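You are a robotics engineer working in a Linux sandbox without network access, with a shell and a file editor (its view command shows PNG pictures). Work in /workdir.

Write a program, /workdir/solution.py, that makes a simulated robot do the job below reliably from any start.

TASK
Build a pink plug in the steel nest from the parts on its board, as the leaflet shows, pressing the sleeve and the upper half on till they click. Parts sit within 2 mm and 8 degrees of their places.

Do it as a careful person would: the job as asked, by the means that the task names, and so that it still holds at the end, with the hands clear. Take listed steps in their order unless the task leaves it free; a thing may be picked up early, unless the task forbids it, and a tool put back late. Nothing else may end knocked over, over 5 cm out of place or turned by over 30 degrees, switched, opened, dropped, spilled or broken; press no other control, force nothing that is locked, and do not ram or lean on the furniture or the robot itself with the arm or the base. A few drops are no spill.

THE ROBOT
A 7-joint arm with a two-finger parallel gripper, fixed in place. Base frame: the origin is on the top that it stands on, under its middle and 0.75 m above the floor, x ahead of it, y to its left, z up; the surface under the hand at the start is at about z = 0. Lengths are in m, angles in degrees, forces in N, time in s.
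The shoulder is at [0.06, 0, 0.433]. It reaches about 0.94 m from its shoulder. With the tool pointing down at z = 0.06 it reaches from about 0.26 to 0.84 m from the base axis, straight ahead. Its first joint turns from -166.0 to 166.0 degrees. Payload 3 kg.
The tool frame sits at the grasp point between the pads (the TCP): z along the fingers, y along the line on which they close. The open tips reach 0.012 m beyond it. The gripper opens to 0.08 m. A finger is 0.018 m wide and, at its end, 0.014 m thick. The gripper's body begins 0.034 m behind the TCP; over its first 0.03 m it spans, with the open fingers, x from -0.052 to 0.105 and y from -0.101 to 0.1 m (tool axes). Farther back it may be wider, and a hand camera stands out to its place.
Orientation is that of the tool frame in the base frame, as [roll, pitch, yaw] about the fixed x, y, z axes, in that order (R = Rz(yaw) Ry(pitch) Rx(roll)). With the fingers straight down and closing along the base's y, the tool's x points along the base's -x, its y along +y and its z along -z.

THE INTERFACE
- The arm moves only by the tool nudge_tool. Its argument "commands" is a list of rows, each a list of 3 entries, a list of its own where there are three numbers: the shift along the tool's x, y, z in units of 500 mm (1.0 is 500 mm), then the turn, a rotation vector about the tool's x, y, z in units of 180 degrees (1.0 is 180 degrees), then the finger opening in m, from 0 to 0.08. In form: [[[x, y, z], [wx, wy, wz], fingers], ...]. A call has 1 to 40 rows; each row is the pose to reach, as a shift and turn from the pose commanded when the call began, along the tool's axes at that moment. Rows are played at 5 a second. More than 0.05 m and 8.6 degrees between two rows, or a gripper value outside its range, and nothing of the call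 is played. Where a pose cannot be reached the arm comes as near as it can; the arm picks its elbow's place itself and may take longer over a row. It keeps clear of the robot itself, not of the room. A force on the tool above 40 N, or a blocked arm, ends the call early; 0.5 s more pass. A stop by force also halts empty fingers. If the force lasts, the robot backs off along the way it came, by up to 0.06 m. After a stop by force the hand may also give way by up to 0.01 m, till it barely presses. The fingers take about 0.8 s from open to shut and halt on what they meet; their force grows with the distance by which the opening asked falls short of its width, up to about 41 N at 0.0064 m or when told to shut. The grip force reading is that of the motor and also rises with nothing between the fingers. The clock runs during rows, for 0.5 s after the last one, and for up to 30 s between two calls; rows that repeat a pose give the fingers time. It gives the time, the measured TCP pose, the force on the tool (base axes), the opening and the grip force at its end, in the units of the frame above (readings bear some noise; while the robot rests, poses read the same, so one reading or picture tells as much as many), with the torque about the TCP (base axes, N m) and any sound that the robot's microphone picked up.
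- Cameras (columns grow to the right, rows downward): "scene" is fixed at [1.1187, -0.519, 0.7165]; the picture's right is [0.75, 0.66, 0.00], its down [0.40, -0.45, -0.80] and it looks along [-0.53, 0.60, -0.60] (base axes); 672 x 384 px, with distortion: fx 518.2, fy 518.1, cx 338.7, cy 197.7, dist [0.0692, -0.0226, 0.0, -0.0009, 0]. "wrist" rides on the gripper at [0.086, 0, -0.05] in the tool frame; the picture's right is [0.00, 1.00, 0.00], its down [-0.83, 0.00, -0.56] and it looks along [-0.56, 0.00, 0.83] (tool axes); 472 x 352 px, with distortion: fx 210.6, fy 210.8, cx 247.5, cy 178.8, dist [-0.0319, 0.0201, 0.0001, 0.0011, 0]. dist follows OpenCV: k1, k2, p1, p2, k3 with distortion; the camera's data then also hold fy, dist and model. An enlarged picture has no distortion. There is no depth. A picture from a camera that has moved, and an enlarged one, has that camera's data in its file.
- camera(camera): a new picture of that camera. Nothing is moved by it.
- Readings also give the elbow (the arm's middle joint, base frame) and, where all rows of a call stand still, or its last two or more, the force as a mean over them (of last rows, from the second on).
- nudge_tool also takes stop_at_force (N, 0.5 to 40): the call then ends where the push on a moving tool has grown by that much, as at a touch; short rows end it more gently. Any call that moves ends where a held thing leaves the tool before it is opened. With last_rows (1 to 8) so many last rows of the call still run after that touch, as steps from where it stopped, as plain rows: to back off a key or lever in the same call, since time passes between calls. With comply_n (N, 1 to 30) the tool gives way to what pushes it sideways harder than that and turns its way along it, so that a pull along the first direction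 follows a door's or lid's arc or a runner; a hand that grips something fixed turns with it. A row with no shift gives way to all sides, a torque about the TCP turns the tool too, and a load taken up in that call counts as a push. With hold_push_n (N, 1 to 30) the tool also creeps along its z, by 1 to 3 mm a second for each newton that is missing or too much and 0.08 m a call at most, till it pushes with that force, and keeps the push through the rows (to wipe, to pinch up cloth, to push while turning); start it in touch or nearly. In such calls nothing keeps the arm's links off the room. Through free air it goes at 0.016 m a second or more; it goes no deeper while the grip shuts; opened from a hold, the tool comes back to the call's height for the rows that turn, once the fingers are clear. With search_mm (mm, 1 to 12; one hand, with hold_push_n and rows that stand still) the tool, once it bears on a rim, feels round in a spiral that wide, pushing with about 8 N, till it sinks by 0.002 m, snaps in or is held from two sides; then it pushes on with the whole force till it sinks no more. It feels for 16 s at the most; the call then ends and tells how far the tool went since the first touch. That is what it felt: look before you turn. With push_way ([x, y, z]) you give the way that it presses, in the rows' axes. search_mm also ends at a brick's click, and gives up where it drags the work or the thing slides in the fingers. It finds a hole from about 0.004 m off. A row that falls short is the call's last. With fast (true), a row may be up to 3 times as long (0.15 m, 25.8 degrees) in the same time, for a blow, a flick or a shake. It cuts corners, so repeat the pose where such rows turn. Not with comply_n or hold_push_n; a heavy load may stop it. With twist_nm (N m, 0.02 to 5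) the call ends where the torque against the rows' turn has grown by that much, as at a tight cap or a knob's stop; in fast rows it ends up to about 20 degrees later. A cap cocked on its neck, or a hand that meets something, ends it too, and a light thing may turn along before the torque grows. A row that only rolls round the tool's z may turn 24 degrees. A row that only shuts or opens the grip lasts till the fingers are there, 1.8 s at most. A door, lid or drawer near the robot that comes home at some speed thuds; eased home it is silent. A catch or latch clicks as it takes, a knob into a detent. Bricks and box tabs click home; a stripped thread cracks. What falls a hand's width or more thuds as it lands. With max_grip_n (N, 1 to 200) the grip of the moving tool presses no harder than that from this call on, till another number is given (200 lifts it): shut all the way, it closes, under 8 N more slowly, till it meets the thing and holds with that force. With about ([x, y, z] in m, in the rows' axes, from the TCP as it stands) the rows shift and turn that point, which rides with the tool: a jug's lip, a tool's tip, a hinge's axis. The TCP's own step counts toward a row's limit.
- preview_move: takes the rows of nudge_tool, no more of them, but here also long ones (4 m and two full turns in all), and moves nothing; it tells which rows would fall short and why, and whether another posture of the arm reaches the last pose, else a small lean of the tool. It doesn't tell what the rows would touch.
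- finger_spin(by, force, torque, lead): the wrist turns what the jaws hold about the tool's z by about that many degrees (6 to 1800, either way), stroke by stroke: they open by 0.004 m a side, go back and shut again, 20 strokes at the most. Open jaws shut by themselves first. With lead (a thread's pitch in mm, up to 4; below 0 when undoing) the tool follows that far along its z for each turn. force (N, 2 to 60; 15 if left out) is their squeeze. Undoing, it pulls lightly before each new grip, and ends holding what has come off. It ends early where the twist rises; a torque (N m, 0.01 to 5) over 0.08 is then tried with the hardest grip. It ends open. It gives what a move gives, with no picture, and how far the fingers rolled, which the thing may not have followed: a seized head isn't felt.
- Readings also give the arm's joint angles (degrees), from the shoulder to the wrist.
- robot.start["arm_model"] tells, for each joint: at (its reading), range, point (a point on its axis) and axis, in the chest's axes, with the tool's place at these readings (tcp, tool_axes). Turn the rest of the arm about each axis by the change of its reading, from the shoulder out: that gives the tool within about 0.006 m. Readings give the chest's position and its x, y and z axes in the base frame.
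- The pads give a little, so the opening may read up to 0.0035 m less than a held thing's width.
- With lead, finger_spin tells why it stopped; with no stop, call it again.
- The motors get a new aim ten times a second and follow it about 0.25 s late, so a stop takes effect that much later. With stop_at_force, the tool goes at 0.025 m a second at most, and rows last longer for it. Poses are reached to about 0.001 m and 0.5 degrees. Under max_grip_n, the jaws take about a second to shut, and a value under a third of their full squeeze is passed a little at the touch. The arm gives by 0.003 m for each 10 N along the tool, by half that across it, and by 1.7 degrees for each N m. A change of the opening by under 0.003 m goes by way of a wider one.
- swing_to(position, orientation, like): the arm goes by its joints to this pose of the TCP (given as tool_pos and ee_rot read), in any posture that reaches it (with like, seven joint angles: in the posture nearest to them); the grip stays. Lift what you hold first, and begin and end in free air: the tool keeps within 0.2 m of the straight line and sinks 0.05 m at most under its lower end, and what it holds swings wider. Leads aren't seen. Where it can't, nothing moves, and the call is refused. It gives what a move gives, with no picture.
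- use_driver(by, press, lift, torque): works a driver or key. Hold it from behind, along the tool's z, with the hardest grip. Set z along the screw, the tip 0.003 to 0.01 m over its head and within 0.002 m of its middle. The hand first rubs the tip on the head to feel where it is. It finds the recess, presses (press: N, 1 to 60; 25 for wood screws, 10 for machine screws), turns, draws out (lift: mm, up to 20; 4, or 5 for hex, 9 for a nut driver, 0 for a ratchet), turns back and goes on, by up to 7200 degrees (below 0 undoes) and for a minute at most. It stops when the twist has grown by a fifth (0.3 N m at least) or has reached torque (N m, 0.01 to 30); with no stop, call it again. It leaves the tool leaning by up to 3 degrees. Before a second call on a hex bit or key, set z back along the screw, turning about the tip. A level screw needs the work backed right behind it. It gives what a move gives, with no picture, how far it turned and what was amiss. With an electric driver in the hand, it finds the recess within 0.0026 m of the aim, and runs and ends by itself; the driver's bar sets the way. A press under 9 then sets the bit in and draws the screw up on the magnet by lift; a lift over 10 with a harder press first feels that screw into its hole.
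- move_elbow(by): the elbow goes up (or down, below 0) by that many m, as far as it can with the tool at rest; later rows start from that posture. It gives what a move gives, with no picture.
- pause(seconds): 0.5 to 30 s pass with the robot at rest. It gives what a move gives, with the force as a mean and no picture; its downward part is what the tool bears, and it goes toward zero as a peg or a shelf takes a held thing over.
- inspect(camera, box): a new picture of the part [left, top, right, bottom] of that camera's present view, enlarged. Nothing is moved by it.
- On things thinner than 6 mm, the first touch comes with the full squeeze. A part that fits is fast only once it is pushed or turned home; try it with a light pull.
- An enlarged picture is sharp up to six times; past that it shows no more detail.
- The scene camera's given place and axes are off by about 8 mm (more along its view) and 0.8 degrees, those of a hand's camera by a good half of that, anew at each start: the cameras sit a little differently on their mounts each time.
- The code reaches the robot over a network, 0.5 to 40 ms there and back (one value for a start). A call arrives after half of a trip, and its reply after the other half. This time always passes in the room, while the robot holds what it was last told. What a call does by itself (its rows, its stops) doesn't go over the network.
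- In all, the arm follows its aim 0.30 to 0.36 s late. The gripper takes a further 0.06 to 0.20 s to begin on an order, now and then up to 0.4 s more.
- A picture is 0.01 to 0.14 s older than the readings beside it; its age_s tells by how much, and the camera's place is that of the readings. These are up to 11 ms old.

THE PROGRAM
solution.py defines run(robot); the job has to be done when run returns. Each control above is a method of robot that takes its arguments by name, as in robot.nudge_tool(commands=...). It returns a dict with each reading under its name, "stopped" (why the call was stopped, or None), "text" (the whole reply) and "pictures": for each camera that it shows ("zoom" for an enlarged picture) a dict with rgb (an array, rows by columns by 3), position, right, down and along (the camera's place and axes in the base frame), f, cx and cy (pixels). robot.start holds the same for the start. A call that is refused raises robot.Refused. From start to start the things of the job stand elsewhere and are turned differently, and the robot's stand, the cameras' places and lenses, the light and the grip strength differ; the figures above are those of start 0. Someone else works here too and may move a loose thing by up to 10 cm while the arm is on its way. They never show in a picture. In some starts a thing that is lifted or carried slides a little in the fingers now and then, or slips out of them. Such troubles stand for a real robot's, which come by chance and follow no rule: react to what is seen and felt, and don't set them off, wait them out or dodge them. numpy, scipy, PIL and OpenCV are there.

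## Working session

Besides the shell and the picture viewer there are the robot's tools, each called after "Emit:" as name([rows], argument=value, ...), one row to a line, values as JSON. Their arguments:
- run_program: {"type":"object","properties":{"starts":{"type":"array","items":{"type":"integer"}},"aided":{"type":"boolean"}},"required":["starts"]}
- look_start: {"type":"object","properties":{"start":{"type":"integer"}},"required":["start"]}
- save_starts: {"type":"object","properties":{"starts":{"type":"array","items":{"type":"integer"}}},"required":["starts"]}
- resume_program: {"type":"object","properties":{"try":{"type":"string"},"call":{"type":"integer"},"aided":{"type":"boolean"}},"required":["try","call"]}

Start 0 reads:
t: 0.0
tool_pos: [0.4775, -0.0856, 0.2649]
ee_rot: [-180.0, 0.0, 180.0]
ft_force: [0.4, 0.6, 0.4]
moment: [-0.02, -0.01, 0.03]
finger_gap: 0.0799
gripper_force: 0.1
joint angles: [40.5, -5.4, -53.2, 151.1, -8.1, 32.4, -5.8]
elbow: [0.118, -0.0383, 0.7521]
chest position: [-0.0, 0.0, 0.4329]
chest axes: [[1.0, 0.0, 0.0], [0.0, 1.0, 0.0], [0.0, 0.0, 1.0]]
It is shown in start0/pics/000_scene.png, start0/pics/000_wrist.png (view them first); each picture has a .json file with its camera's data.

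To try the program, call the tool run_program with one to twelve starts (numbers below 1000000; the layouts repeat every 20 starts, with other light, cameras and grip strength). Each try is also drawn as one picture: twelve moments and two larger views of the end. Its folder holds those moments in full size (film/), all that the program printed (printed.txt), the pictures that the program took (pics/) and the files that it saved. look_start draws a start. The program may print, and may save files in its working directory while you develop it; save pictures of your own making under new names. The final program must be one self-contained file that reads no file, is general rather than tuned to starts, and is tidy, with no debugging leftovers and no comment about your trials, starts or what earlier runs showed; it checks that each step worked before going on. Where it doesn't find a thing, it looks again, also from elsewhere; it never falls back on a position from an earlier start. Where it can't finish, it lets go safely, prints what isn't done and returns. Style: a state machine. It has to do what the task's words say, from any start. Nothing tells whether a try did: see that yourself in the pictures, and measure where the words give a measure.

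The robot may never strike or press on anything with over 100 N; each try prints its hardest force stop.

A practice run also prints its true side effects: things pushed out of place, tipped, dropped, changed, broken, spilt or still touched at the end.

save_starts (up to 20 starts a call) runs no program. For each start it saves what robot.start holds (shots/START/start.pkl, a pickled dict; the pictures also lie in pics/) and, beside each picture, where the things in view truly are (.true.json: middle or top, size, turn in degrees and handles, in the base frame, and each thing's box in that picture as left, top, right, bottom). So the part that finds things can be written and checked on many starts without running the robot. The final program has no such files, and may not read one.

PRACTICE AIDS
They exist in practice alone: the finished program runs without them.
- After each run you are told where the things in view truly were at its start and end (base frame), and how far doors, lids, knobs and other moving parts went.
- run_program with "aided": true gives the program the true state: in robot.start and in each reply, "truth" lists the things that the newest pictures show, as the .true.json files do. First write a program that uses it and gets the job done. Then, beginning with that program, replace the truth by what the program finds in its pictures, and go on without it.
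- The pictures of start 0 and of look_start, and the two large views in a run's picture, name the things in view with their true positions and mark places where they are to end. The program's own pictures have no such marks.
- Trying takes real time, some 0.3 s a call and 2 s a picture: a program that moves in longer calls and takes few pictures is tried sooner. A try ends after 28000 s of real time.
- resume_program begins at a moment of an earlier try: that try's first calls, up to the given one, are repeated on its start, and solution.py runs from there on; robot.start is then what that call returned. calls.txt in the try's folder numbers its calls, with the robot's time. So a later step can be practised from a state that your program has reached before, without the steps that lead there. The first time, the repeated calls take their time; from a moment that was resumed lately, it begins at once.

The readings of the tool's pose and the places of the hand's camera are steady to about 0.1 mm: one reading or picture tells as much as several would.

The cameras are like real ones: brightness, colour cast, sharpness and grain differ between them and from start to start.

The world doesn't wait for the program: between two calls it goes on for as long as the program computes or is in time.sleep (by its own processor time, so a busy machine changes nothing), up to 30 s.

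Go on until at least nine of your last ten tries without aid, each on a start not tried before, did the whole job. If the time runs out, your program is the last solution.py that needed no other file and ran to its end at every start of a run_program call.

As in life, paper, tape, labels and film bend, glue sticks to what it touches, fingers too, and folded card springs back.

```bash
cd /workdir; ls -laR . | head -50; cat start0/pics/*.json; nproc; free -g
```

```text
.:
total 16
drwxr-xr-x  4 agent agent 4096 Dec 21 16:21 .
drwxr-xr-x 22 root  root  4096 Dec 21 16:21 ..
drwxr-xr-x  2 agent agent 4096 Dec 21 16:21 pics
drwxr-xr-x  3 agent agent 4096 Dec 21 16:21 start0

./pics:
total 8
drwxr-xr-x 2 agent agent 4096 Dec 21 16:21 .
drwxr-xr-x 4 agent agent 4096 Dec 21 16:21 ..

./start0:
total 12
drwxr-xr-x 3 agent agent 4096 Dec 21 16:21 .
drwxr-xr-x 4 agent agent 4096 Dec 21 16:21 ..
drwxr-xr-x 2 agent agent 4096 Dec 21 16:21 pics

./start0/pics:
total 652
drwxr-xr-x 2 agent agent   4096 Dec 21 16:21 .
drwxr-xr-x 3 agent agent   4096 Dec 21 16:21 ..
-rw-r--r-- 1 agent agent    273 Jan  1  1970 000_scene.json
-rw-r--r-- 1 agent agent 423560 Jan  1  1970 000_scene.png
-rw-r--r-- 1 agent agent    275 Jan  1  1970 000_wrist.json
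-rw-r--r-- 1 agent agent 224208 Jan  1  1970 000_wrist.png
{"position": [1.1187, -0.519, 0.7165], "right": [0.7471, 0.6647, 0.0], "down": [0.4013, -0.4511, -0.7972], "along": [-0.5299, 0.5956, -0.6037], "f": 518.2, "cx": 338.7, "cy": 197.7, "fy": 518.1, "dist": [0.0692, -0.0226, 0.0, -0.0009, 0], "model": "radial", "age_s": 0.042}{"position": [0.3906, -0.0852, 0.3155], "right": [-0.0008, 1.0, 0.0012], "down": [0.8276, -0.0001, 0.5612], "along": [0.5612, 0.0015, -0.8276], "f": 210.6, "cx": 247.5, "cy": 178.8, "fy": 210.8, "dist": [-0.0319, 0.0201, 0.0001, 0.0011, 0], "model": "radial", "age_s": 0.022}2
               total        used        free      shared  buff/cache   available
Mem:               3           0           3           0           0           3
Swap:              0           0           0
```

View /workdir/start0/pics/000_scene.png

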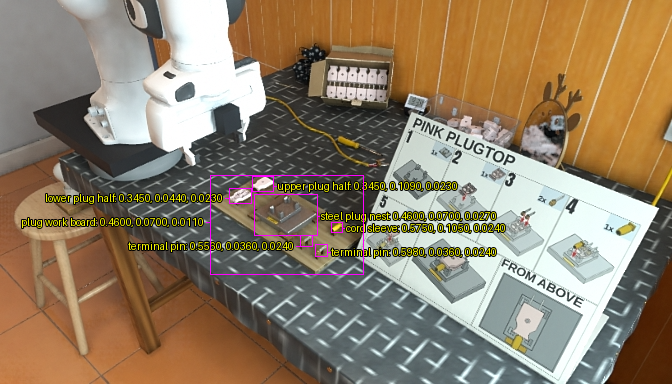

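View /workdir/start0/pics/000_wrist.png

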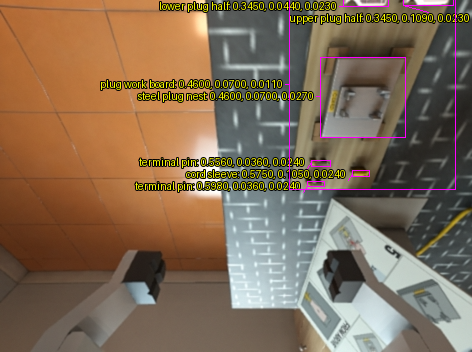

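Emit:
save_starts(starts=[0,1,2,3,4,5,6,7,8,9,10,11,12,13,14,15,16,17,18,19])

```text
shots/0: start.pkl, pics/000_scene.true.json, pics/000_wrist.true.json
shots/1: start.pkl, pics/000_scene.true.json, pics/000_wrist.true.json
shots/2: start.pkl, pics/000_scene.true.json, pics/000_wrist.true.json
shots/3: start.pkl, pics/000_scene.true.json, pics/000_wrist.true.json
shots/4: start.pkl, pics/000_scene.true.json, pics/000_wrist.true.json
shots/5: start.pkl, pics/000_scene.true.json, pics/000_wrist.true.json
shots/6: start.pkl, pics/000_scene.true.json, pics/000_wrist.true.json
shots/7: start.pkl, pics/000_scene.true.json, pics/000_wrist.true.json
shots/8: start.pkl, pics/000_scene.true.json, pics/000_wrist.true.json
shots/9: start.pkl, pics/000_scene.true.json, pics/000_wrist.true.json
shots/10: start.pkl, pics/000_scene.true.json, pics/000_wrist.true.json
shots/11: start.pkl, pics/000_scene.true.json, pics/000_wrist.true.json
shots/12: start.pkl, pics/000_scene.true.json, pics/000_wrist.true.json
shots/13: start.pkl, pics/000_scene.true.json, pics/000_wrist.true.json
shots/14: start.pkl, pics/000_scene.true.json, pics/000_wrist.true.json
shots/15: start.pkl, pics/000_scene.true.json, pics/000_wrist.true.json
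shots/16: start.pkl, pics/000_scene.true.json, pics/000_wrist.true.json
shots/17: start.pkl, pics/000_scene.true.json, pics/000_wrist.true.json
shots/18: start.pkl, pics/000_scene.true.json, pics/000_wrist.true.json
shots/19: start.pkl, pics/000_scene.true.json, pics/000_wrist.true.json
```

```bash
cd /workdir; ls -R shots | head -30; cat shots/0/pics/*true.json; python3 -c "
import pickle
s=pickle.load(open('shots/0/start.pkl','rb'))
for k,v in s.items():
    if k!='pictures': print(k,':',v)
for k,v in s['pictures'].items():
    print(k,{a:(b if a!='rgb' else b.shape) for a,b in v.items()})
"; python3 -V; pip list 2>/dev/null
```

```text
shots:
0
1
10
11
12
13
14
15
16
17
18
19
2
3
4
5
6
7
8
9

shots/0:
pics
start.pkl

shots/0/pics:
000_scene.json
000_scene.png
000_scene.true.json
{"time_s": 0.0, "things": [{"name": "lower plug half", "centre": [0.345, 0.044, 0.023], "size": [0.028, 0.043, 0.008], "yaw": 0.0, "tilt": 0, "foot_top_z": [0.019, 0.027], "box": [229, 188, 251, 203]}, {"name": "terminal pin", "centre": [0.556, 0.036, 0.024], "size": [0.006, 0.029, 0.01], "yaw": 0.0, "tilt": 0, "foot_top_z": [0.019, 0.029], "box": [300, 235, 312, 246]}, {"name": "terminal pin", "centre": [0.598, 0.036, 0.024], "size": [0.006, 0.029, 0.01], "yaw": 0.0, "tilt": 0, "foot_top_z": [0.019, 0.029], "box": [315, 244, 327, 256]}, {"name": "cord sleeve", "centre": [0.575, 0.105, 0.024], "size": [0.01, 0.023, 0.01], "yaw": 0.0, "tilt": 0, "foot_top_z": [0.019, 0.029], "box": [331, 222, 342, 232]}, {"name": "upper plug half", "centre": [0.345, 0.109, 0.023], "size": [0.028, 0.043, 0.008], "yaw": 0.0, "tilt": 0, "foot_top_z": [0.019, 0.027], "box": [252, 176, 273, 191]}, {"name": "steel plug nest", "centre": [0.46, 0.07, 0.027], "size": [0.104, 0.084, 0.036], "yaw": 0.0, "tilt": 0, "foot_top_z":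 [0.009, 0.044], "box": [254, 194, 317, 235]}, {"name": "plug work board", "centre": [0.46, 0.07, 0.011], "size": [0.32, 0.15, 0.022], "yaw": 0.0, "tilt": 0, "foot_top_z": [0.0, 0.022], "box": [210, 175, 363, 274]}]}{"time_s": 0.0, "things": [{"name": "lower plug half", "centre": [0.345, 0.044, 0.023], "size": [0.028, 0.043, 0.008], "yaw": 0.0, "tilt": 0, "foot_top_z": [0.019, 0.027], "box": [343, -6, 388, 6]}, {"name": "terminal pin", "centre": [0.556, 0.036, 0.024], "size": [0.006, 0.029, 0.01], "yaw": 0.0, "tilt": 0, "foot_top_z": [0.019, 0.029], "box": [311, 160, 330, 166]}, {"name": "terminal pin", "centre": [0.598, 0.036, 0.024], "size": [0.006, 0.029, 0.01], "yaw": 0.0, "tilt": 0, "foot_top_z": [0.019, 0.029], "box": [307, 181, 324, 186]}, {"name": "cord sleeve", "centre": [0.575, 0.105, 0.024], "size": [0.01, 0.023, 0.01], "yaw": 0.0, "tilt": 0, "foot_top_z": [0.019, 0.029], "box": [352, 170, 369, 176]}, {"name": "upper plug half", "centre": [0.345, 0.109, 0.023], "size": [0.028, 0.043, 0.008], "yaw": 0.0, "tilt": 0, "foot_top_z": [0.019, 0.027], "box": [403, -9, 453, 5]}, {"name": "steel plug nest", "centre": [0.46, 0.07, 0.027], "size": [0.104, 0.084, 0.036], "yaw": 0.0, "tilt": 0, "foot_top_z": [0.009, 0.044], "box": [320, 57, 405, 137]}, {"name": "plug work board", "centre": [0.46, 0.07, 0.011], "size": [0.32, 0.15, 0.022], "yaw": 0.0, "tilt": 0, "foot_top_z": [0.0, 0.022], "box": [289, -9, 455, 189]}]}stopped : None
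text : t: 0.0
tool_pos: [0.4775, -0.0856, 0.2649]
ee_rot: [-180.0, 0.0, 180.0]
ft_force: [0.4, 0.6, 0.4]
moment: [-0.02, -0.01, 0.03]
finger_gap: 0.0799
gripper_force: 0.1
joint angles: [40.5, -5.4, -53.2, 151.1, -8.1, 32.4, -5.8]
elbow: [0.118, -0.0383, 0.7521]
chest position: [-0.0, 0.0, 0.4329]
chest axes: [[1.0, 0.0, 0.0], [0.0, 1.0, 0.0], [0.0, 0.0, 1.0]]
t : 0.0
tool_pos : [0.4775, -0.0856, 0.2649]
ee_rot : [-180.0, 0.0, 180.0]
ft_force : [0.4, 0.6, 0.4]
moment : [-0.02, -0.01, 0.03]
finger_gap : 0.0799
gripper_force : 0.1
joint angles : [40.5, -5.4, -53.2, 151.1, -8.1, 32.4, -5.8]
elbow : [0.118, -0.0383, 0.7521]
chest position : [-0.0, 0.0, 0.4329]
chest axes : [[1.0, 0.0, 0.0], [0.0, 1.0, 0.0], [0.0, 0.0, 1.0]]
arm_model : {'at': [40.52, -5.39, -53.25, 151.07, -8.06, 32.44, -5.79], 'range': [[-164.0, 164.0], [-99.0, 99.0], [-164.0, 164.0], [6.0, 174.0], [-164.0, 164.0], [-33.0, 179.0], [-209.0, 119.0]], 'point': [[0.06, 0.0, 0.0], [0.06, 0.0, 0.0], [0.0374, -0.0193, 0.3146], [0.1177, -0.0376, 0.3193], [0.39, -0.0768, 0.0389], [0.39, -0.0768, 0.0389], [0.4775, -0.0857, -0.0681]], 'axis': [[0.0, 0.0, 1.0], [-0.6497, 0.7602, 0.0], [-0.0715, -0.0611, 0.9956], [0.2177, 0.9731, 0.0753], [0.5334, -0.054, -0.8441], [0.1009, 0.9949, 0.0001], [-0.0003, 0.0001, -1.0]], 'slides': [False, False, False, False, False, False, False], 'tcp': [0.4775, -0.0857, -0.1681], 'tool_axes': [[-1.0, 0.0001, 0.0003], [0.0001, 1.0, 0.0001], [-0.0003, 0.0001, -1.0]]}
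scene {'position': array([ 1.1187, -0.519 ,  0.7165]), 'right': array([0.7471, 0.6647, 0.    ]), 'down': array([ 0.4013, -0.4511, -0.7972]), 'along': array([-0.5299,  0.5956, -0.6037]), 'f': 518.2, 'cx': 338.7, 'cy': 197.7, 'fy': 518.1, 'dist': array([ 0.0692, -0.0226,  0.    , -0.0009,  0.    ]), 'model': 'radial', 'age_s': 0.042, 'rgb': (384, 672, 3)}
wrist {'position': array([ 0.3906, -0.0852,  0.3155]), 'right': array([-8.0e-04,  1.0e+00,  1.2e-03]), 'down': array([ 8.276e-01, -1.000e-04,  5.612e-01]), 'along': array([ 0.5612,  0.0015, -0.8276]), 'f': 210.6, 'cx': 247.5, 'cy': 178.8, 'fy': 210.8, 'dist': array([-0.0319,  0.0201,  0.0001,  0.0011,  0.    ]), 'model': 'radial', 'age_s': 0.022, 'rgb': (352, 472, 3)}
Python 3.13.15
```

```bash
cd /workdir; python3 -c "
import json,pickle
for i in range(20):
    t=json.load(open(f'shots/{i}/pics/000_scene.true.json'))
    s=pickle.load(open(f'shots/{i}/start.pkl','rb'))
    print(i,s['tool_pos'],s['ee_rot'],s['chest position'],s['pictures']['scene']['position'],s['pictures']['scene']['f'],s['pictures']['wrist']['f'], s['pictures']['scene']['rgb'].shape, s['pictures']['wrist']['rgb'].shape)
    for th in t['things']: print('    ',th['name'],th['centre'],th['size'],th['yaw'],th['foot_top_z'])
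"
python3 -c "
import cv2,scipy,numpy,PIL;print(cv2.__version__,scipy.__version__,numpy.__version__,PIL.__version__)
import pickle,numpy as np
ims=[pickle.load(open(f'shots/{i}/start.pkl','rb'))['pictures']['scene']['rgb'] for i in range(20)]
ims=[cv2.resize(i,(672,384)) for i in ims]
for k in range(2):
  a=np.vstack([np.hstack(ims[k*10+r*3:k*10+r*3+3]) for r in range(3)])
  cv2.imwrite(f'm_scene{k}.png',a[:,:,::-1])
"; python3 -c "import matplotlib; print(matplotlib.__version__)"; which gcc g++
```

```text
0 [0.4775, -0.0856, 0.2649] [-180.0, 0.0, 180.0] [-0.0, 0.0, 0.4329] [ 1.1187 -0.519   0.7165] 518.2 210.6 (384, 672, 3) (352, 472, 3)
     lower plug half [0.345, 0.044, 0.023] [0.028, 0.043, 0.008] 0.0 [0.019, 0.027]
     terminal pin [0.556, 0.036, 0.024] [0.006, 0.029, 0.01] 0.0 [0.019, 0.029]
     terminal pin [0.598, 0.036, 0.024] [0.006, 0.029, 0.01] 0.0 [0.019, 0.029]
     cord sleeve [0.575, 0.105, 0.024] [0.01, 0.023, 0.01] 0.0 [0.019, 0.029]
     upper plug half [0.345, 0.109, 0.023] [0.028, 0.043, 0.008] 0.0 [0.019, 0.027]
     steel plug nest [0.46, 0.07, 0.027] [0.104, 0.084, 0.036] 0.0 [0.009, 0.044]
     plug work board [0.46, 0.07, 0.011] [0.32, 0.15, 0.022] 0.0 [0.0, 0.022]
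1 [0.4249, -0.2087, 0.3584] [-179.9, 0.0, -180.0] [0.0, -0.0, 0.4333] [ 1.0937 -0.3433  0.8582] 477.8 210.6 (384, 672, 3) (352, 472, 3)
     lower plug half [0.345, 0.044, 0.023] [0.028, 0.043, 0.008] 0.0 [0.019, 0.027]
     terminal pin [0.556, 0.036, 0.024] [0.006, 0.029, 0.01] 0.0 [0.019, 0.029]
     terminal pin [0.598, 0.036, 0.024] [0.006, 0.029, 0.01] 0.0 [0.019, 0.029]
     cord sleeve [0.575, 0.105, 0.024] [0.01, 0.023, 0.01] 0.0 [0.019, 0.029]
     upper plug half [0.345, 0.109, 0.023] [0.028, 0.043, 0.008] 0.0 [0.019, 0.027]
     steel plug nest [0.46, 0.07, 0.027] [0.104, 0.084, 0.036] 0.0 [0.009, 0.044]
2 [0.484, -0.0336, 0.3098] [-180.0, 0.0, -180.0] [-0.0, -0.0, 0.433] [ 1.0593 -0.5431  0.7489] 518.2 210.6 (384, 672, 3) (352, 472, 3)
     lower plug half [0.295, -0.006, 0.023] [0.028, 0.043, 0.008] 0.0 [0.019, 0.027]
     terminal pin [0.506, -0.014, 0.024] [0.006, 0.029, 0.01] 0.0 [0.019, 0.029]
     terminal pin [0.548, -0.014, 0.024] [0.006, 0.029, 0.01] 0.0 [0.019, 0.029]
     cord sleeve [0.525, 0.055, 0.024] [0.01, 0.023, 0.01] 0.0 [0.019, 0.029]
     upper plug half [0.295, 0.059, 0.023] [0.028, 0.043, 0.008] 0.0 [0.019, 0.027]
     steel plug nest [0.41, 0.02, 0.027] [0.104, 0.084, 0.036] 0.0 [0.009, 0.044]
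     plug work board [0.41, 0.02, 0.011] [0.32, 0.15, 0.022] 0.0 [0.0, 0.022]
     plug leaflet [0.804, 0.021, 0.133] [0.42, 0.193, 0.265] 1.0 [0.0, 0.265]
3 [0.4119, -0.2566, 0.2532] [180.0, 0.0, 180.0] [0.0002, 0.0002, 0.433] [ 0.4799 -1.0464  0.798 ] 475.5 210.6 (384, 672, 3) (352, 472, 3)
     lower plug half [0.239, -0.178, 0.023] [0.028, 0.043, 0.008] -45.0 [0.019, 0.027]
     terminal pin [0.383, -0.333, 0.024] [0.006, 0.029, 0.01] -45.0 [0.019, 0.029]
     terminal pin [0.413, -0.362, 0.024] [0.006, 0.029, 0.01] -45.0 [0.019, 0.029]
     cord sleeve [0.445, -0.297, 0.024] [0.01, 0.023, 0.01] -45.0 [0.019, 0.029]
     upper plug half [0.285, -0.132, 0.023] [0.028, 0.043, 0.008] -45.0 [0.019, 0.027]
     steel plug nest [0.34, -0.24, 0.027] [0.104, 0.084, 0.036] -45.0 [0.009, 0.044]
     plug work board [0.34, -0.24, 0.011] [0.32, 0.15, 0.022] -45.0 [0.0, 0.022]
     plug leaflet [0.662, -0.471, 0.133] [0.42, 0.193, 0.265] -42.0 [0.0, 0.265]
     plug pin [0.58, -0.034, 0.002] [0.006, 0.029, 0.009] -167.0 [-0.002, 0.007]
     plug pin [0.575, -0.015, 0.002] [0.006, 0.029, 0.009] 36.0 [-0.002, 0.007]
     socket box [0.702, -0.135, 0.019] [0.069, 0.118, 0.038] -16.0 [0.0, 0.038]
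     yellow screwdriver [0.53, 0.042, 0.008] [0.141, 0.017, 0.017] -41.0 [-0.003, 0.019]
     plug cover [0.667, -0.031, 0.004] [0.028, 0.043, 0.008] 105.0 [0.0, 0.008]
     pink plug body [0.668, 0.0, 0.004] [0.028, 0.043, 0.008] -67.0 [0.0, 0.008]
4 [0.4535, -0.172, 0.3185] [-180.0, 0.0, -180.0] [0.0001, -0.0001, 0.433] [ 1.061  -0.3978  0.8422] 498.7 210.6 (384, 672, 3) (352, 472, 3)
     lower plug half [0.345, 0.044, 0.023] [0.028, 0.043, 0.008] 0.0 [0.019, 0.027]
     terminal pin [0.556, 0.036, 0.024] [0.006, 0.029, 0.01] 0.0 [0.019, 0.029]
     terminal pin [0.598, 0.036, 0.024] [0.006, 0.029, 0.01] 0.0 [0.019, 0.029]
     cord sleeve [0.575, 0.105, 0.024] [0.01, 0.023, 0.01] 0.0 [0.019, 0.029]
     upper plug half [0.345, 0.109, 0.023] [0.028, 0.043, 0.008] 0.0 [0.019, 0.027]
     steel plug nest [0.46, 0.07, 0.027] [0.104, 0.084, 0.036] 0.0 [0.009, 0.044]
     plug work board [0.46, 0.07, 0.011] [0.32, 0.15, 0.022] 0.0 [0.0, 0.022]
5 [0.4176, -0.0704, 0.3522] [180.0, 0.0, 180.0] [0.0001, 0.0001, 0.433] [ 1.1815 -0.4074  0.7657] 491.0 210.6 (384, 672, 3) (352, 472, 3)
     lower plug half [0.345, 0.044, 0.023] [0.028, 0.043, 0.008] 0.0 [0.019, 0.027]
     terminal pin [0.556, 0.036, 0.024] [0.006, 0.029, 0.01] 0.0 [0.019, 0.029]
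     terminal pin [0.598, 0.036, 0.024] [0.006, 0.029, 0.01] 0.0 [0.019, 0.029]
     cord sleeve [0.575, 0.105, 0.024] [0.01, 0.023, 0.01] 0.0 [0.019, 0.029]
     upper plug half [0.345, 0.109, 0.023] [0.028, 0.043, 0.008] 0.0 [0.019, 0.027]
     steel plug nest [0.46, 0.07, 0.027] [0.104, 0.084, 0.036] 0.0 [0.009, 0.044]
     plug work board [0.46, 0.07, 0.011] [0.32, 0.15, 0.022] 0.0 [0.0, 0.022]
6 [0.4639, 0.1183, 0.3429] [-180.0, 0.0, -180.0] [-0.0002, -0.0001, 0.4331] [ 1.2229 -0.503   0.6414] 518.2 210.6 (384, 672, 3) (352, 472, 3)
     lower plug half [0.345, 0.044, 0.023] [0.028, 0.043, 0.008] 0.0 [0.019, 0.027]
     terminal pin [0.556, 0.036, 0.024] [0.006, 0.029, 0.01] 0.0 [0.019, 0.029]
     terminal pin [0.598, 0.036, 0.024] [0.006, 0.029, 0.01] 0.0 [0.019, 0.029]
     cord sleeve [0.575, 0.105, 0.024] [0.01, 0.023, 0.01] 0.0 [0.019, 0.029]
     upper plug half [0.345, 0.109, 0.023] [0.028, 0.043, 0.008] 0.0 [0.019, 0.027]
     steel plug nest [0.46, 0.07, 0.027] [0.104, 0.084, 0.036] 0.0 [0.009, 0.044]
     plug work board [0.46, 0.07, 0.011] [0.32, 0.15, 0.022] 0.0 [0.0, 0.022]
     plug pin [0.484, 0.386, 0.002] [0.006, 0.029, 0.009] -122.0 [-0.002, 0.007]
     plug pin [0.468, 0.396, 0.002] [0.006, 0.029, 0.009] 81.0 [-0.002, 0.007]
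7 [0.4621, 0.1475, 0.3133] [180.0, 0.0, 180.0] [-0.0001, 0.0002, 0.433] [ 1.3039 -0.3761  0.6021] 500.8 210.6 (384, 672, 3) (352, 472, 3)
     lower plug half [0.345, 0.044, 0.023] [0.028, 0.043, 0.008] 0.0 [0.019, 0.027]
     terminal pin [0.556, 0.036, 0.024] [0.006, 0.029, 0.01] 0.0 [0.019, 0.029]
     terminal pin [0.598, 0.036, 0.024] [0.006, 0.029, 0.01] 0.0 [0.019, 0.029]
     cord sleeve [0.575, 0.105, 0.024] [0.01, 0.023, 0.01] 0.0 [0.019, 0.029]
     upper plug half [0.345, 0.109, 0.023] [0.028, 0.043, 0.008] 0.0 [0.019, 0.027]
     steel plug nest [0.46, 0.07, 0.027] [0.104, 0.084, 0.036] 0.0 [0.009, 0.044]
     plug work board [0.46, 0.07, 0.011] [0.32, 0.15, 0.022] 0.0 [0.0, 0.022]
     stripped lead end [0.454, 0.357, 0.003] [0.01, 0.006, 0.006] 15.0 [0.0, 0.006]
     plug pin [0.484, 0.386, 0.002] [0.006, 0.029, 0.009] -122.0 [-0.002, 0.007]
     plug pin [0.468, 0.396, 0.002] [0.006, 0.029, 0.009] 81.0 [-0.002, 0.007]
     yellow screwdriver [0.395, 0.404, 0.008] [0.141, 0.017, 0.017] 4.0 [-0.003, 0.019]
     socket box [0.642, 0.4, 0.019] [0.069, 0.118, 0.038] 28.0 [0.0, 0.038]
     plug cover [0.544, 0.449, 0.004] [0.028, 0.043, 0.008] 150.0 [0.0, 0.008]
8 [0.4536, 0.1716, 0.3385] [-180.0, 0.0, -180.0] [-0.0, -0.0003, 0.4329] [0.0619 0.5114 0.6932] 518.2 210.6 (384, 672, 3) (352, 472, 3)
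     lower plug half [0.345, 0.044, 0.023] [0.028, 0.043, 0.008] 0.0 [0.019, 0.027]
     terminal pin [0.556, 0.036, 0.024] [0.006, 0.029, 0.01] 0.0 [0.019, 0.029]
     terminal pin [0.598, 0.036, 0.024] [0.006, 0.029, 0.01] 0.0 [0.019, 0.029]
     cord sleeve [0.575, 0.105, 0.024] [0.01, 0.023, 0.01] 0.0 [0.019, 0.029]
     upper plug half [0.345, 0.109, 0.023] [0.028, 0.043, 0.008] 0.0 [0.019, 0.027]
     steel plug nest [0.46, 0.07, 0.027] [0.104, 0.084, 0.036] 0.0 [0.009, 0.044]
     plug work board [0.46, 0.07, 0.011] [0.32, 0.15, 0.022] 0.0 [0.0, 0.022]
     stripped lead end [0.454, 0.357, 0.003] [0.01, 0.006, 0.006] 15.0 [0.0, 0.006]
     plug pin [0.484, 0.386, 0.002] [0.006, 0.029, 0.009] -122.0 [-0.002, 0.007]
     plug pin [0.468, 0.396, 0.002] [0.006, 0.029, 0.009] 81.0 [-0.002, 0.007]
     yellow screwdriver [0.395, 0.404, 0.008] [0.141, 0.017, 0.017] 4.0 [-0.003, 0.019]
     case screw [0.547, 0.409, 0.002] [0.005, 0.005, 0.015] 140.0 [-0.002, 0.006]
     socket box [0.642, 0.4, 0.019] [0.069, 0.118, 0.038] 28.0 [0.0, 0.038]
     plug cover [0.544, 0.449, 0.004] [0.028, 0.043, 0.008] 150.0 [0.0, 0.008]
9 [0.3501, 0.4308, 0.2836] [180.0, 0.0, -180.0] [0.0, -0.0001, 0.4329] [ 1.4577 -0.2868  0.4252] 518.2 210.6 (384, 672, 3) (352, 472, 3)
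     lower plug half [0.345, 0.044, 0.023] [0.028, 0.043, 0.008] 0.0 [0.019, 0.027]
     terminal pin [0.556, 0.036, 0.024] [0.006, 0.029, 0.01] 0.0 [0.019, 0.029]
     terminal pin [0.598, 0.036, 0.024] [0.006, 0.029, 0.01] 0.0 [0.019, 0.029]
     cord sleeve [0.575, 0.105, 0.024] [0.01, 0.023, 0.01] 0.0 [0.019, 0.029]
     upper plug half [0.345, 0.109, 0.023] [0.028, 0.043, 0.008] 0.0 [0.019, 0.027]
4.12.0 1.16.1 2.3.5 12.3.0Traceback (most recent call last):
  File "<string>", line 7, in <module>
    for th in t['things']: print('    ',th['name'],th['centre'],th['size'],th['yaw'],th['foot_top_z'])
                                                                ~~^^^^^^^^
KeyError: 'size'
Traceback (most recent call last):
  File "<string>", line 1, in <module>
    import matplotlib; print(matplotlib.__version__)
    ^^^^^^^^^^^^^^^^^
ModuleNotFoundError: No module named 'matplotlib'
which: no gcc in (/usr/local/sbin:/usr/local/bin:/usr/sbin:/usr/bin:/sbin:/bin)
which: no g++ in (/usr/local/sbin:/usr/local/bin:/usr/sbin:/usr/bin:/sbin:/bin)
```

```bash
cd /workdir; python3 -c "
import json,pickle
for i in range(20):
    t=json.load(open(f'shots/{i}/pics/000_scene.true.json'))
    s=pickle.load(open(f'shots/{i}/start.pkl','rb'))
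    print(i,s['tool_pos'],s['ee_rot'],s['pictures']['scene']['position'],s['pictures']['scene']['f'],s['pictures']['wrist']['f'])
    for th in t['things']: 
        if th['name'] in ('steel plug nest','plug leaflet') or 'size' not in th: print('    ',th)
"

```

```text
0 [0.4775, -0.0856, 0.2649] [-180.0, 0.0, 180.0] [ 1.1187 -0.519   0.7165] 518.2 210.6
     {'name': 'steel plug nest', 'centre': [0.46, 0.07, 0.027], 'size': [0.104, 0.084, 0.036], 'yaw': 0.0, 'tilt': 0, 'foot_top_z': [0.009, 0.044], 'box': [254, 194, 317, 235]}
1 [0.4249, -0.2087, 0.3584] [-179.9, 0.0, -180.0] [ 1.0937 -0.3433  0.8582] 477.8 210.6
     {'name': 'steel plug nest', 'centre': [0.46, 0.07, 0.027], 'size': [0.104, 0.084, 0.036], 'yaw': 0.0, 'tilt': 0, 'foot_top_z': [0.009, 0.044], 'box': [278, 148, 331, 191]}
2 [0.484, -0.0336, 0.3098] [-180.0, 0.0, -180.0] [ 1.0593 -0.5431  0.7489] 518.2 210.6
     {'name': 'steel plug nest', 'centre': [0.41, 0.02, 0.027], 'size': [0.104, 0.084, 0.036], 'yaw': 0.0, 'tilt': 0, 'foot_top_z': [0.009, 0.044], 'box': [280, 139, 341, 181]}
     {'name': 'plug leaflet', 'centre': [0.804, 0.021, 0.133], 'size': [0.42, 0.193, 0.265], 'yaw': 1.0, 'tilt': 0, 'foot_top_z': [0.0, 0.265], 'box': [340, 81, 661, 382]}
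3 [0.4119, -0.2566, 0.2532] [180.0, 0.0, 180.0] [ 0.4799 -1.0464  0.798 ] 475.5 210.6
     {'name': 'steel plug nest', 'centre': [0.34, -0.24, 0.027], 'size': [0.104, 0.084, 0.036], 'yaw': -45.0, 'tilt': 0, 'foot_top_z': [0.009, 0.044], 'box': [283, 165, 338, 206]}
     {'name': 'plug leaflet', 'centre': [0.662, -0.471, 0.133], 'size': [0.42, 0.193, 0.265], 'yaw': -42.0, 'tilt': 0, 'foot_top_z': [0.0, 0.265], 'box': [347, 115, 631, 393]}
4 [0.4535, -0.172, 0.3185] [-180.0, 0.0, -180.0] [ 1.061  -0.3978  0.8422] 498.7 210.6
     {'name': 'steel plug nest', 'centre': [0.46, 0.07, 0.027], 'size': [0.104, 0.084, 0.036], 'yaw': 0.0, 'tilt': 0, 'foot_top_z': [0.009, 0.044], 'box': [266, 160, 325, 206]}
5 [0.4176, -0.0704, 0.3522] [180.0, 0.0, 180.0] [ 1.1815 -0.4074  0.7657] 491.0 210.6
     {'name': 'steel plug nest', 'centre': [0.46, 0.07, 0.027], 'size': [0.104, 0.084, 0.036], 'yaw': 0.0, 'tilt': 0, 'foot_top_z': [0.009, 0.044], 'box': [266, 171, 322, 211]}
6 [0.4639, 0.1183, 0.3429] [-180.0, 0.0, -180.0] [ 1.2229 -0.503   0.6414] 518.2 210.6
     {'name': 'steel plug nest', 'centre': [0.46, 0.07, 0.027], 'size': [0.104, 0.084, 0.036], 'yaw': 0.0, 'tilt': 0, 'foot_top_z': [0.009, 0.044], 'box': [252, 192, 313, 229]}
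7 [0.4621, 0.1475, 0.3133] [180.0, 0.0, 180.0] [ 1.3039 -0.3761  0.6021] 500.8 210.6
     {'name': 'steel plug nest', 'centre': [0.46, 0.07, 0.027], 'size': [0.104, 0.084, 0.036], 'yaw': 0.0, 'tilt': 0, 'foot_top_z': [0.009, 0.044], 'box': [285, 192, 341, 226]}
8 [0.4536, 0.1716, 0.3385] [-180.0, 0.0, -180.0] [0.0619 0.5114 0.6932] 518.2 210.6
     {'name': 'steel plug nest', 'centre': [0.46, 0.07, 0.027], 'size': [0.104, 0.084, 0.036], 'yaw': 0.0, 'tilt': 0, 'foot_top_z': [0.009, 0.044], 'box': [373, 236, 450, 298]}
9 [0.3501, 0.4308, 0.2836] [180.0, 0.0, -180.0] [ 1.4577 -0.2868  0.4252] 518.2 210.6
     {'name': 'narrow carton flap', 'centre': [0.341, 0.59, 0.115], 'moves': 'turns', 'axis': [-0.34, 0.53, 0.77], 'pivot': [0.346, 0.572, 0.06], 'now': 103.0, 'shut_open': [0.0, 120.0]}
     {'name': 'carton lock tab', 'centre': [0.28, 0.523, 0.053], 'moves': 'turns', 'axis': [0.84, 0.54, 0.0], 'pivot': [0.268, 0.524, 0.058], 'now': 165.0, 'shut_open': [0.0, 120.0]}
10 [0.293, -0.3732, 0.3109] [180.0, 0.0, -179.9] [ 0.437  -1.0201  0.8296] 518.2 210.6
     {'name': 'steel plug nest', 'centre': [0.34, -0.24, 0.027], 'size': [0.104, 0.084, 0.036], 'yaw': -45.0, 'tilt': 0, 'foot_top_z': [0.009, 0.044], 'box': [257, 174, 319, 221]}
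11 [0.4535, -0.1739, 0.3222] [-180.0, 0.0, -180.0] [ 0.5734 -1.1371  0.6059] 441.8 210.6
     {'name': 'steel plug nest', 'centre': [0.269, -0.24, 0.027], 'size': [0.104, 0.084, 0.036], 'yaw': -45.0, 'tilt': 0, 'foot_top_z': [0.009, 0.044], 'box': [306, 171, 354, 201]}
     {'name': 'plug leaflet', 'centre': [0.592, -0.486, 0.133], 'size': [0.42, 0.193, 0.265], 'yaw': -49.0, 'tilt': 0, 'foot_top_z': [0.0, 0.265], 'box': [357, 109, 621, 400]}
     {'name': 'narrow carton flap', 'centre': [0.552, 0.212, 0.115], 'moves': 'turns', 'axis': [0.14, 0.62, 0.77], 'pivot': [0.543, 0.195, 0.06], 'now': 103.0, 'shut_open': [0.0, 120.0], 'box': [459, 80, 472, 115]}
12 [0.2241, 0.5099, 0.2868] [180.0, 0.0, 180.0] [0.4026 0.6501 0.7046] 218.9 210.6
     {'name': 'steel plug nest', 'centre': [0.276, 0.375, 0.027], 'size': [0.104, 0.084, 0.036], 'yaw': 45.0, 'tilt': 0, 'foot_top_z': [0.009, 0.044], 'box': [411, 278, 461, 330]}
     {'name': 'plug leaflet', 'centre': [0.568, 0.651, 0.133], 'size': [0.42, 0.193, 0.265], 'yaw': 52.0, 'tilt': 0, 'foot_top_z': [0.0, 0.265], 'box': [256, 136, 411, 269]}
13 [0.4585, 0.3211, 0.3178] [-180.0, 0.0, 180.0] [ 1.2951 -0.5234  1.0902] 518.2 210.6
     {'name': 'narrow carton flap', 'centre': [0.341, 0.54, 0.115], 'moves': 'turns', 'axis': [-0.34, 0.53, 0.77], 'pivot': [0.346, 0.522, 0.06], 'now': 103.0, 'shut_open': [0.0, 120.0], 'box': [448, 63, 459, 95]}
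     {'name': 'carton lock tab', 'centre': [0.28, 0.473, 0.053], 'moves': 'turns', 'axis': [0.84, 0.54, 0.0], 'pivot': [0.268, 0.474, 0.058], 'now': 165.0, 'shut_open': [0.0, 120.0], 'box': [418, 89, 427, 96]}
14 [0.4553, 0.1812, 0.2854] [-180.0, 0.0, -180.0] [ 1.4145 -0.5609  0.9544] 518.2 210.6
     {'name': 'steel plug nest', 'centre': [0.46, 0.02, 0.027], 'size': [0.104, 0.084, 0.036], 'yaw': 0.0, 'tilt': 0, 'foot_top_z': [0.009, 0.044], 'box': [313, 165, 358, 197]}
     {'name': 'carton lock tab', 'centre': [0.28, 0.473, 0.053], 'moves': 'turns', 'axis': [0.84, 0.54, 0.0], 'pivot': [0.268, 0.474, 0.058], 'now': 165.0, 'shut_open': [0.0, 120.0], 'box': [417, 93, 427, 99]}
     {'name': 'narrow carton flap', 'centre': [0.341, 0.54, 0.115], 'moves': 'turns', 'axis': [-0.34, 0.53, 0.77], 'pivot': [0.346, 0.522, 0.06], 'now': 103.0, 'shut_open': [0.0, 120.0], 'box': [447, 66, 458, 98]}
15 [0.4643, 0.3127, 0.3007] [-180.0, 0.0, -180.0] [ 1.2464 -0.2158  0.7439] 411.9 210.6
     {'name': 'narrow carton flap', 'centre': [0.341, 0.59, 0.115], 'moves': 'turns', 'axis': [-0.34, 0.53, 0.77], 'pivot': [0.346, 0.572, 0.06], 'now': 103.0, 'shut_open': [0.0, 120.0], 'box': [468, 65, 485, 100]}
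     {'name': 'steel plug nest', 'centre': [0.46, 0.07, 0.027], 'size': [0.104, 0.084, 0.036], 'yaw': 0.0, 'tilt': 0, 'foot_top_z': [0.009, 0.044], 'box': [306, 155, 349, 189]}
     {'name': 'carton lock tab', 'centre': [0.28, 0.523, 0.053], 'moves': 'turns', 'axis': [0.84, 0.54, 0.0], 'pivot': [0.268, 0.524, 0.058], 'now': 165.0, 'shut_open': [0.0, 120.0], 'box': [437, 91, 447, 98]}
16 [0.4677, 0.1778, 0.3425] [180.0, 0.0, 180.0] [ 0.2105 -0.3924  0.7842] 491.1 210.6
     {'name': 'steel plug nest', 'centre': [0.46, 0.07, 0.027], 'size': [0.104, 0.084, 0.036], 'yaw': 0.0, 'tilt': 0, 'foot_top_z': [0.009, 0.044], 'box': [232, 221, 304, 282]}
17 [0.4712, -0.1155, 0.3094] [-180.0, 0.0, -180.0] [ 1.1356 -0.5838  0.6233] 518.2 210.6
     {'name': 'steel plug nest', 'centre': [0.46, 0.07, 0.027], 'size': [0.104, 0.084, 0.036], 'yaw': 0.0, 'tilt': 0, 'foot_top_z': [0.009, 0.044], 'box': [264, 199, 327, 236]}
18 [0.4796, 0.2888, 0.2782] [-180.0, 0.0, -180.0] [ 1.1713 -0.2631  0.7847] 407.6 210.6
     {'name': 'steel plug nest', 'centre': [0.46, 0.07, 0.027], 'size': [0.104, 0.084, 0.036], 'yaw': 0.0, 'tilt': 0, 'foot_top_z': [0.009, 0.044], 'box': [306, 149, 351, 185]}
     {'name': 'narrow carton flap', 'centre': [0.341, 0.59, 0.115], 'moves': 'turns', 'axis': [-0.34, 0.53, 0.77], 'pivot': [0.346, 0.572, 0.06], 'now': 103.0, 'shut_open': [0.0, 120.0], 'box': [458, 48, 474, 82]}
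     {'name': 'carton lock tab', 'centre': [0.28, 0.523, 0.053], 'moves': 'turns', 'axis': [0.84, 0.54, 0.0], 'pivot': [0.268, 0.524, 0.058], 'now': 165.0, 'shut_open': [0.0, 120.0], 'box': [427, 75, 437, 82]}
19 [0.4833, -0.0439, 0.2829] [-180.0, 0.0, -180.0] [ 1.1244 -0.3909  0.8397] 518.2 210.6
     {'name': 'steel plug nest', 'centre': [0.46, 0.02, 0.027], 'size': [0.104, 0.084, 0.036], 'yaw': 0.0, 'tilt': 0, 'foot_top_z': [0.009, 0.044], 'box': [293, 111, 352, 158]}
     {'name': 'plug leaflet', 'centre': [0.857, 0.087, 0.133], 'size': [0.42, 0.193, 0.265], 'yaw': 4.0, 'tilt': 0, 'foot_top_z': [0.0, 0.265], 'box': [361, 65, 678, 377]}
```

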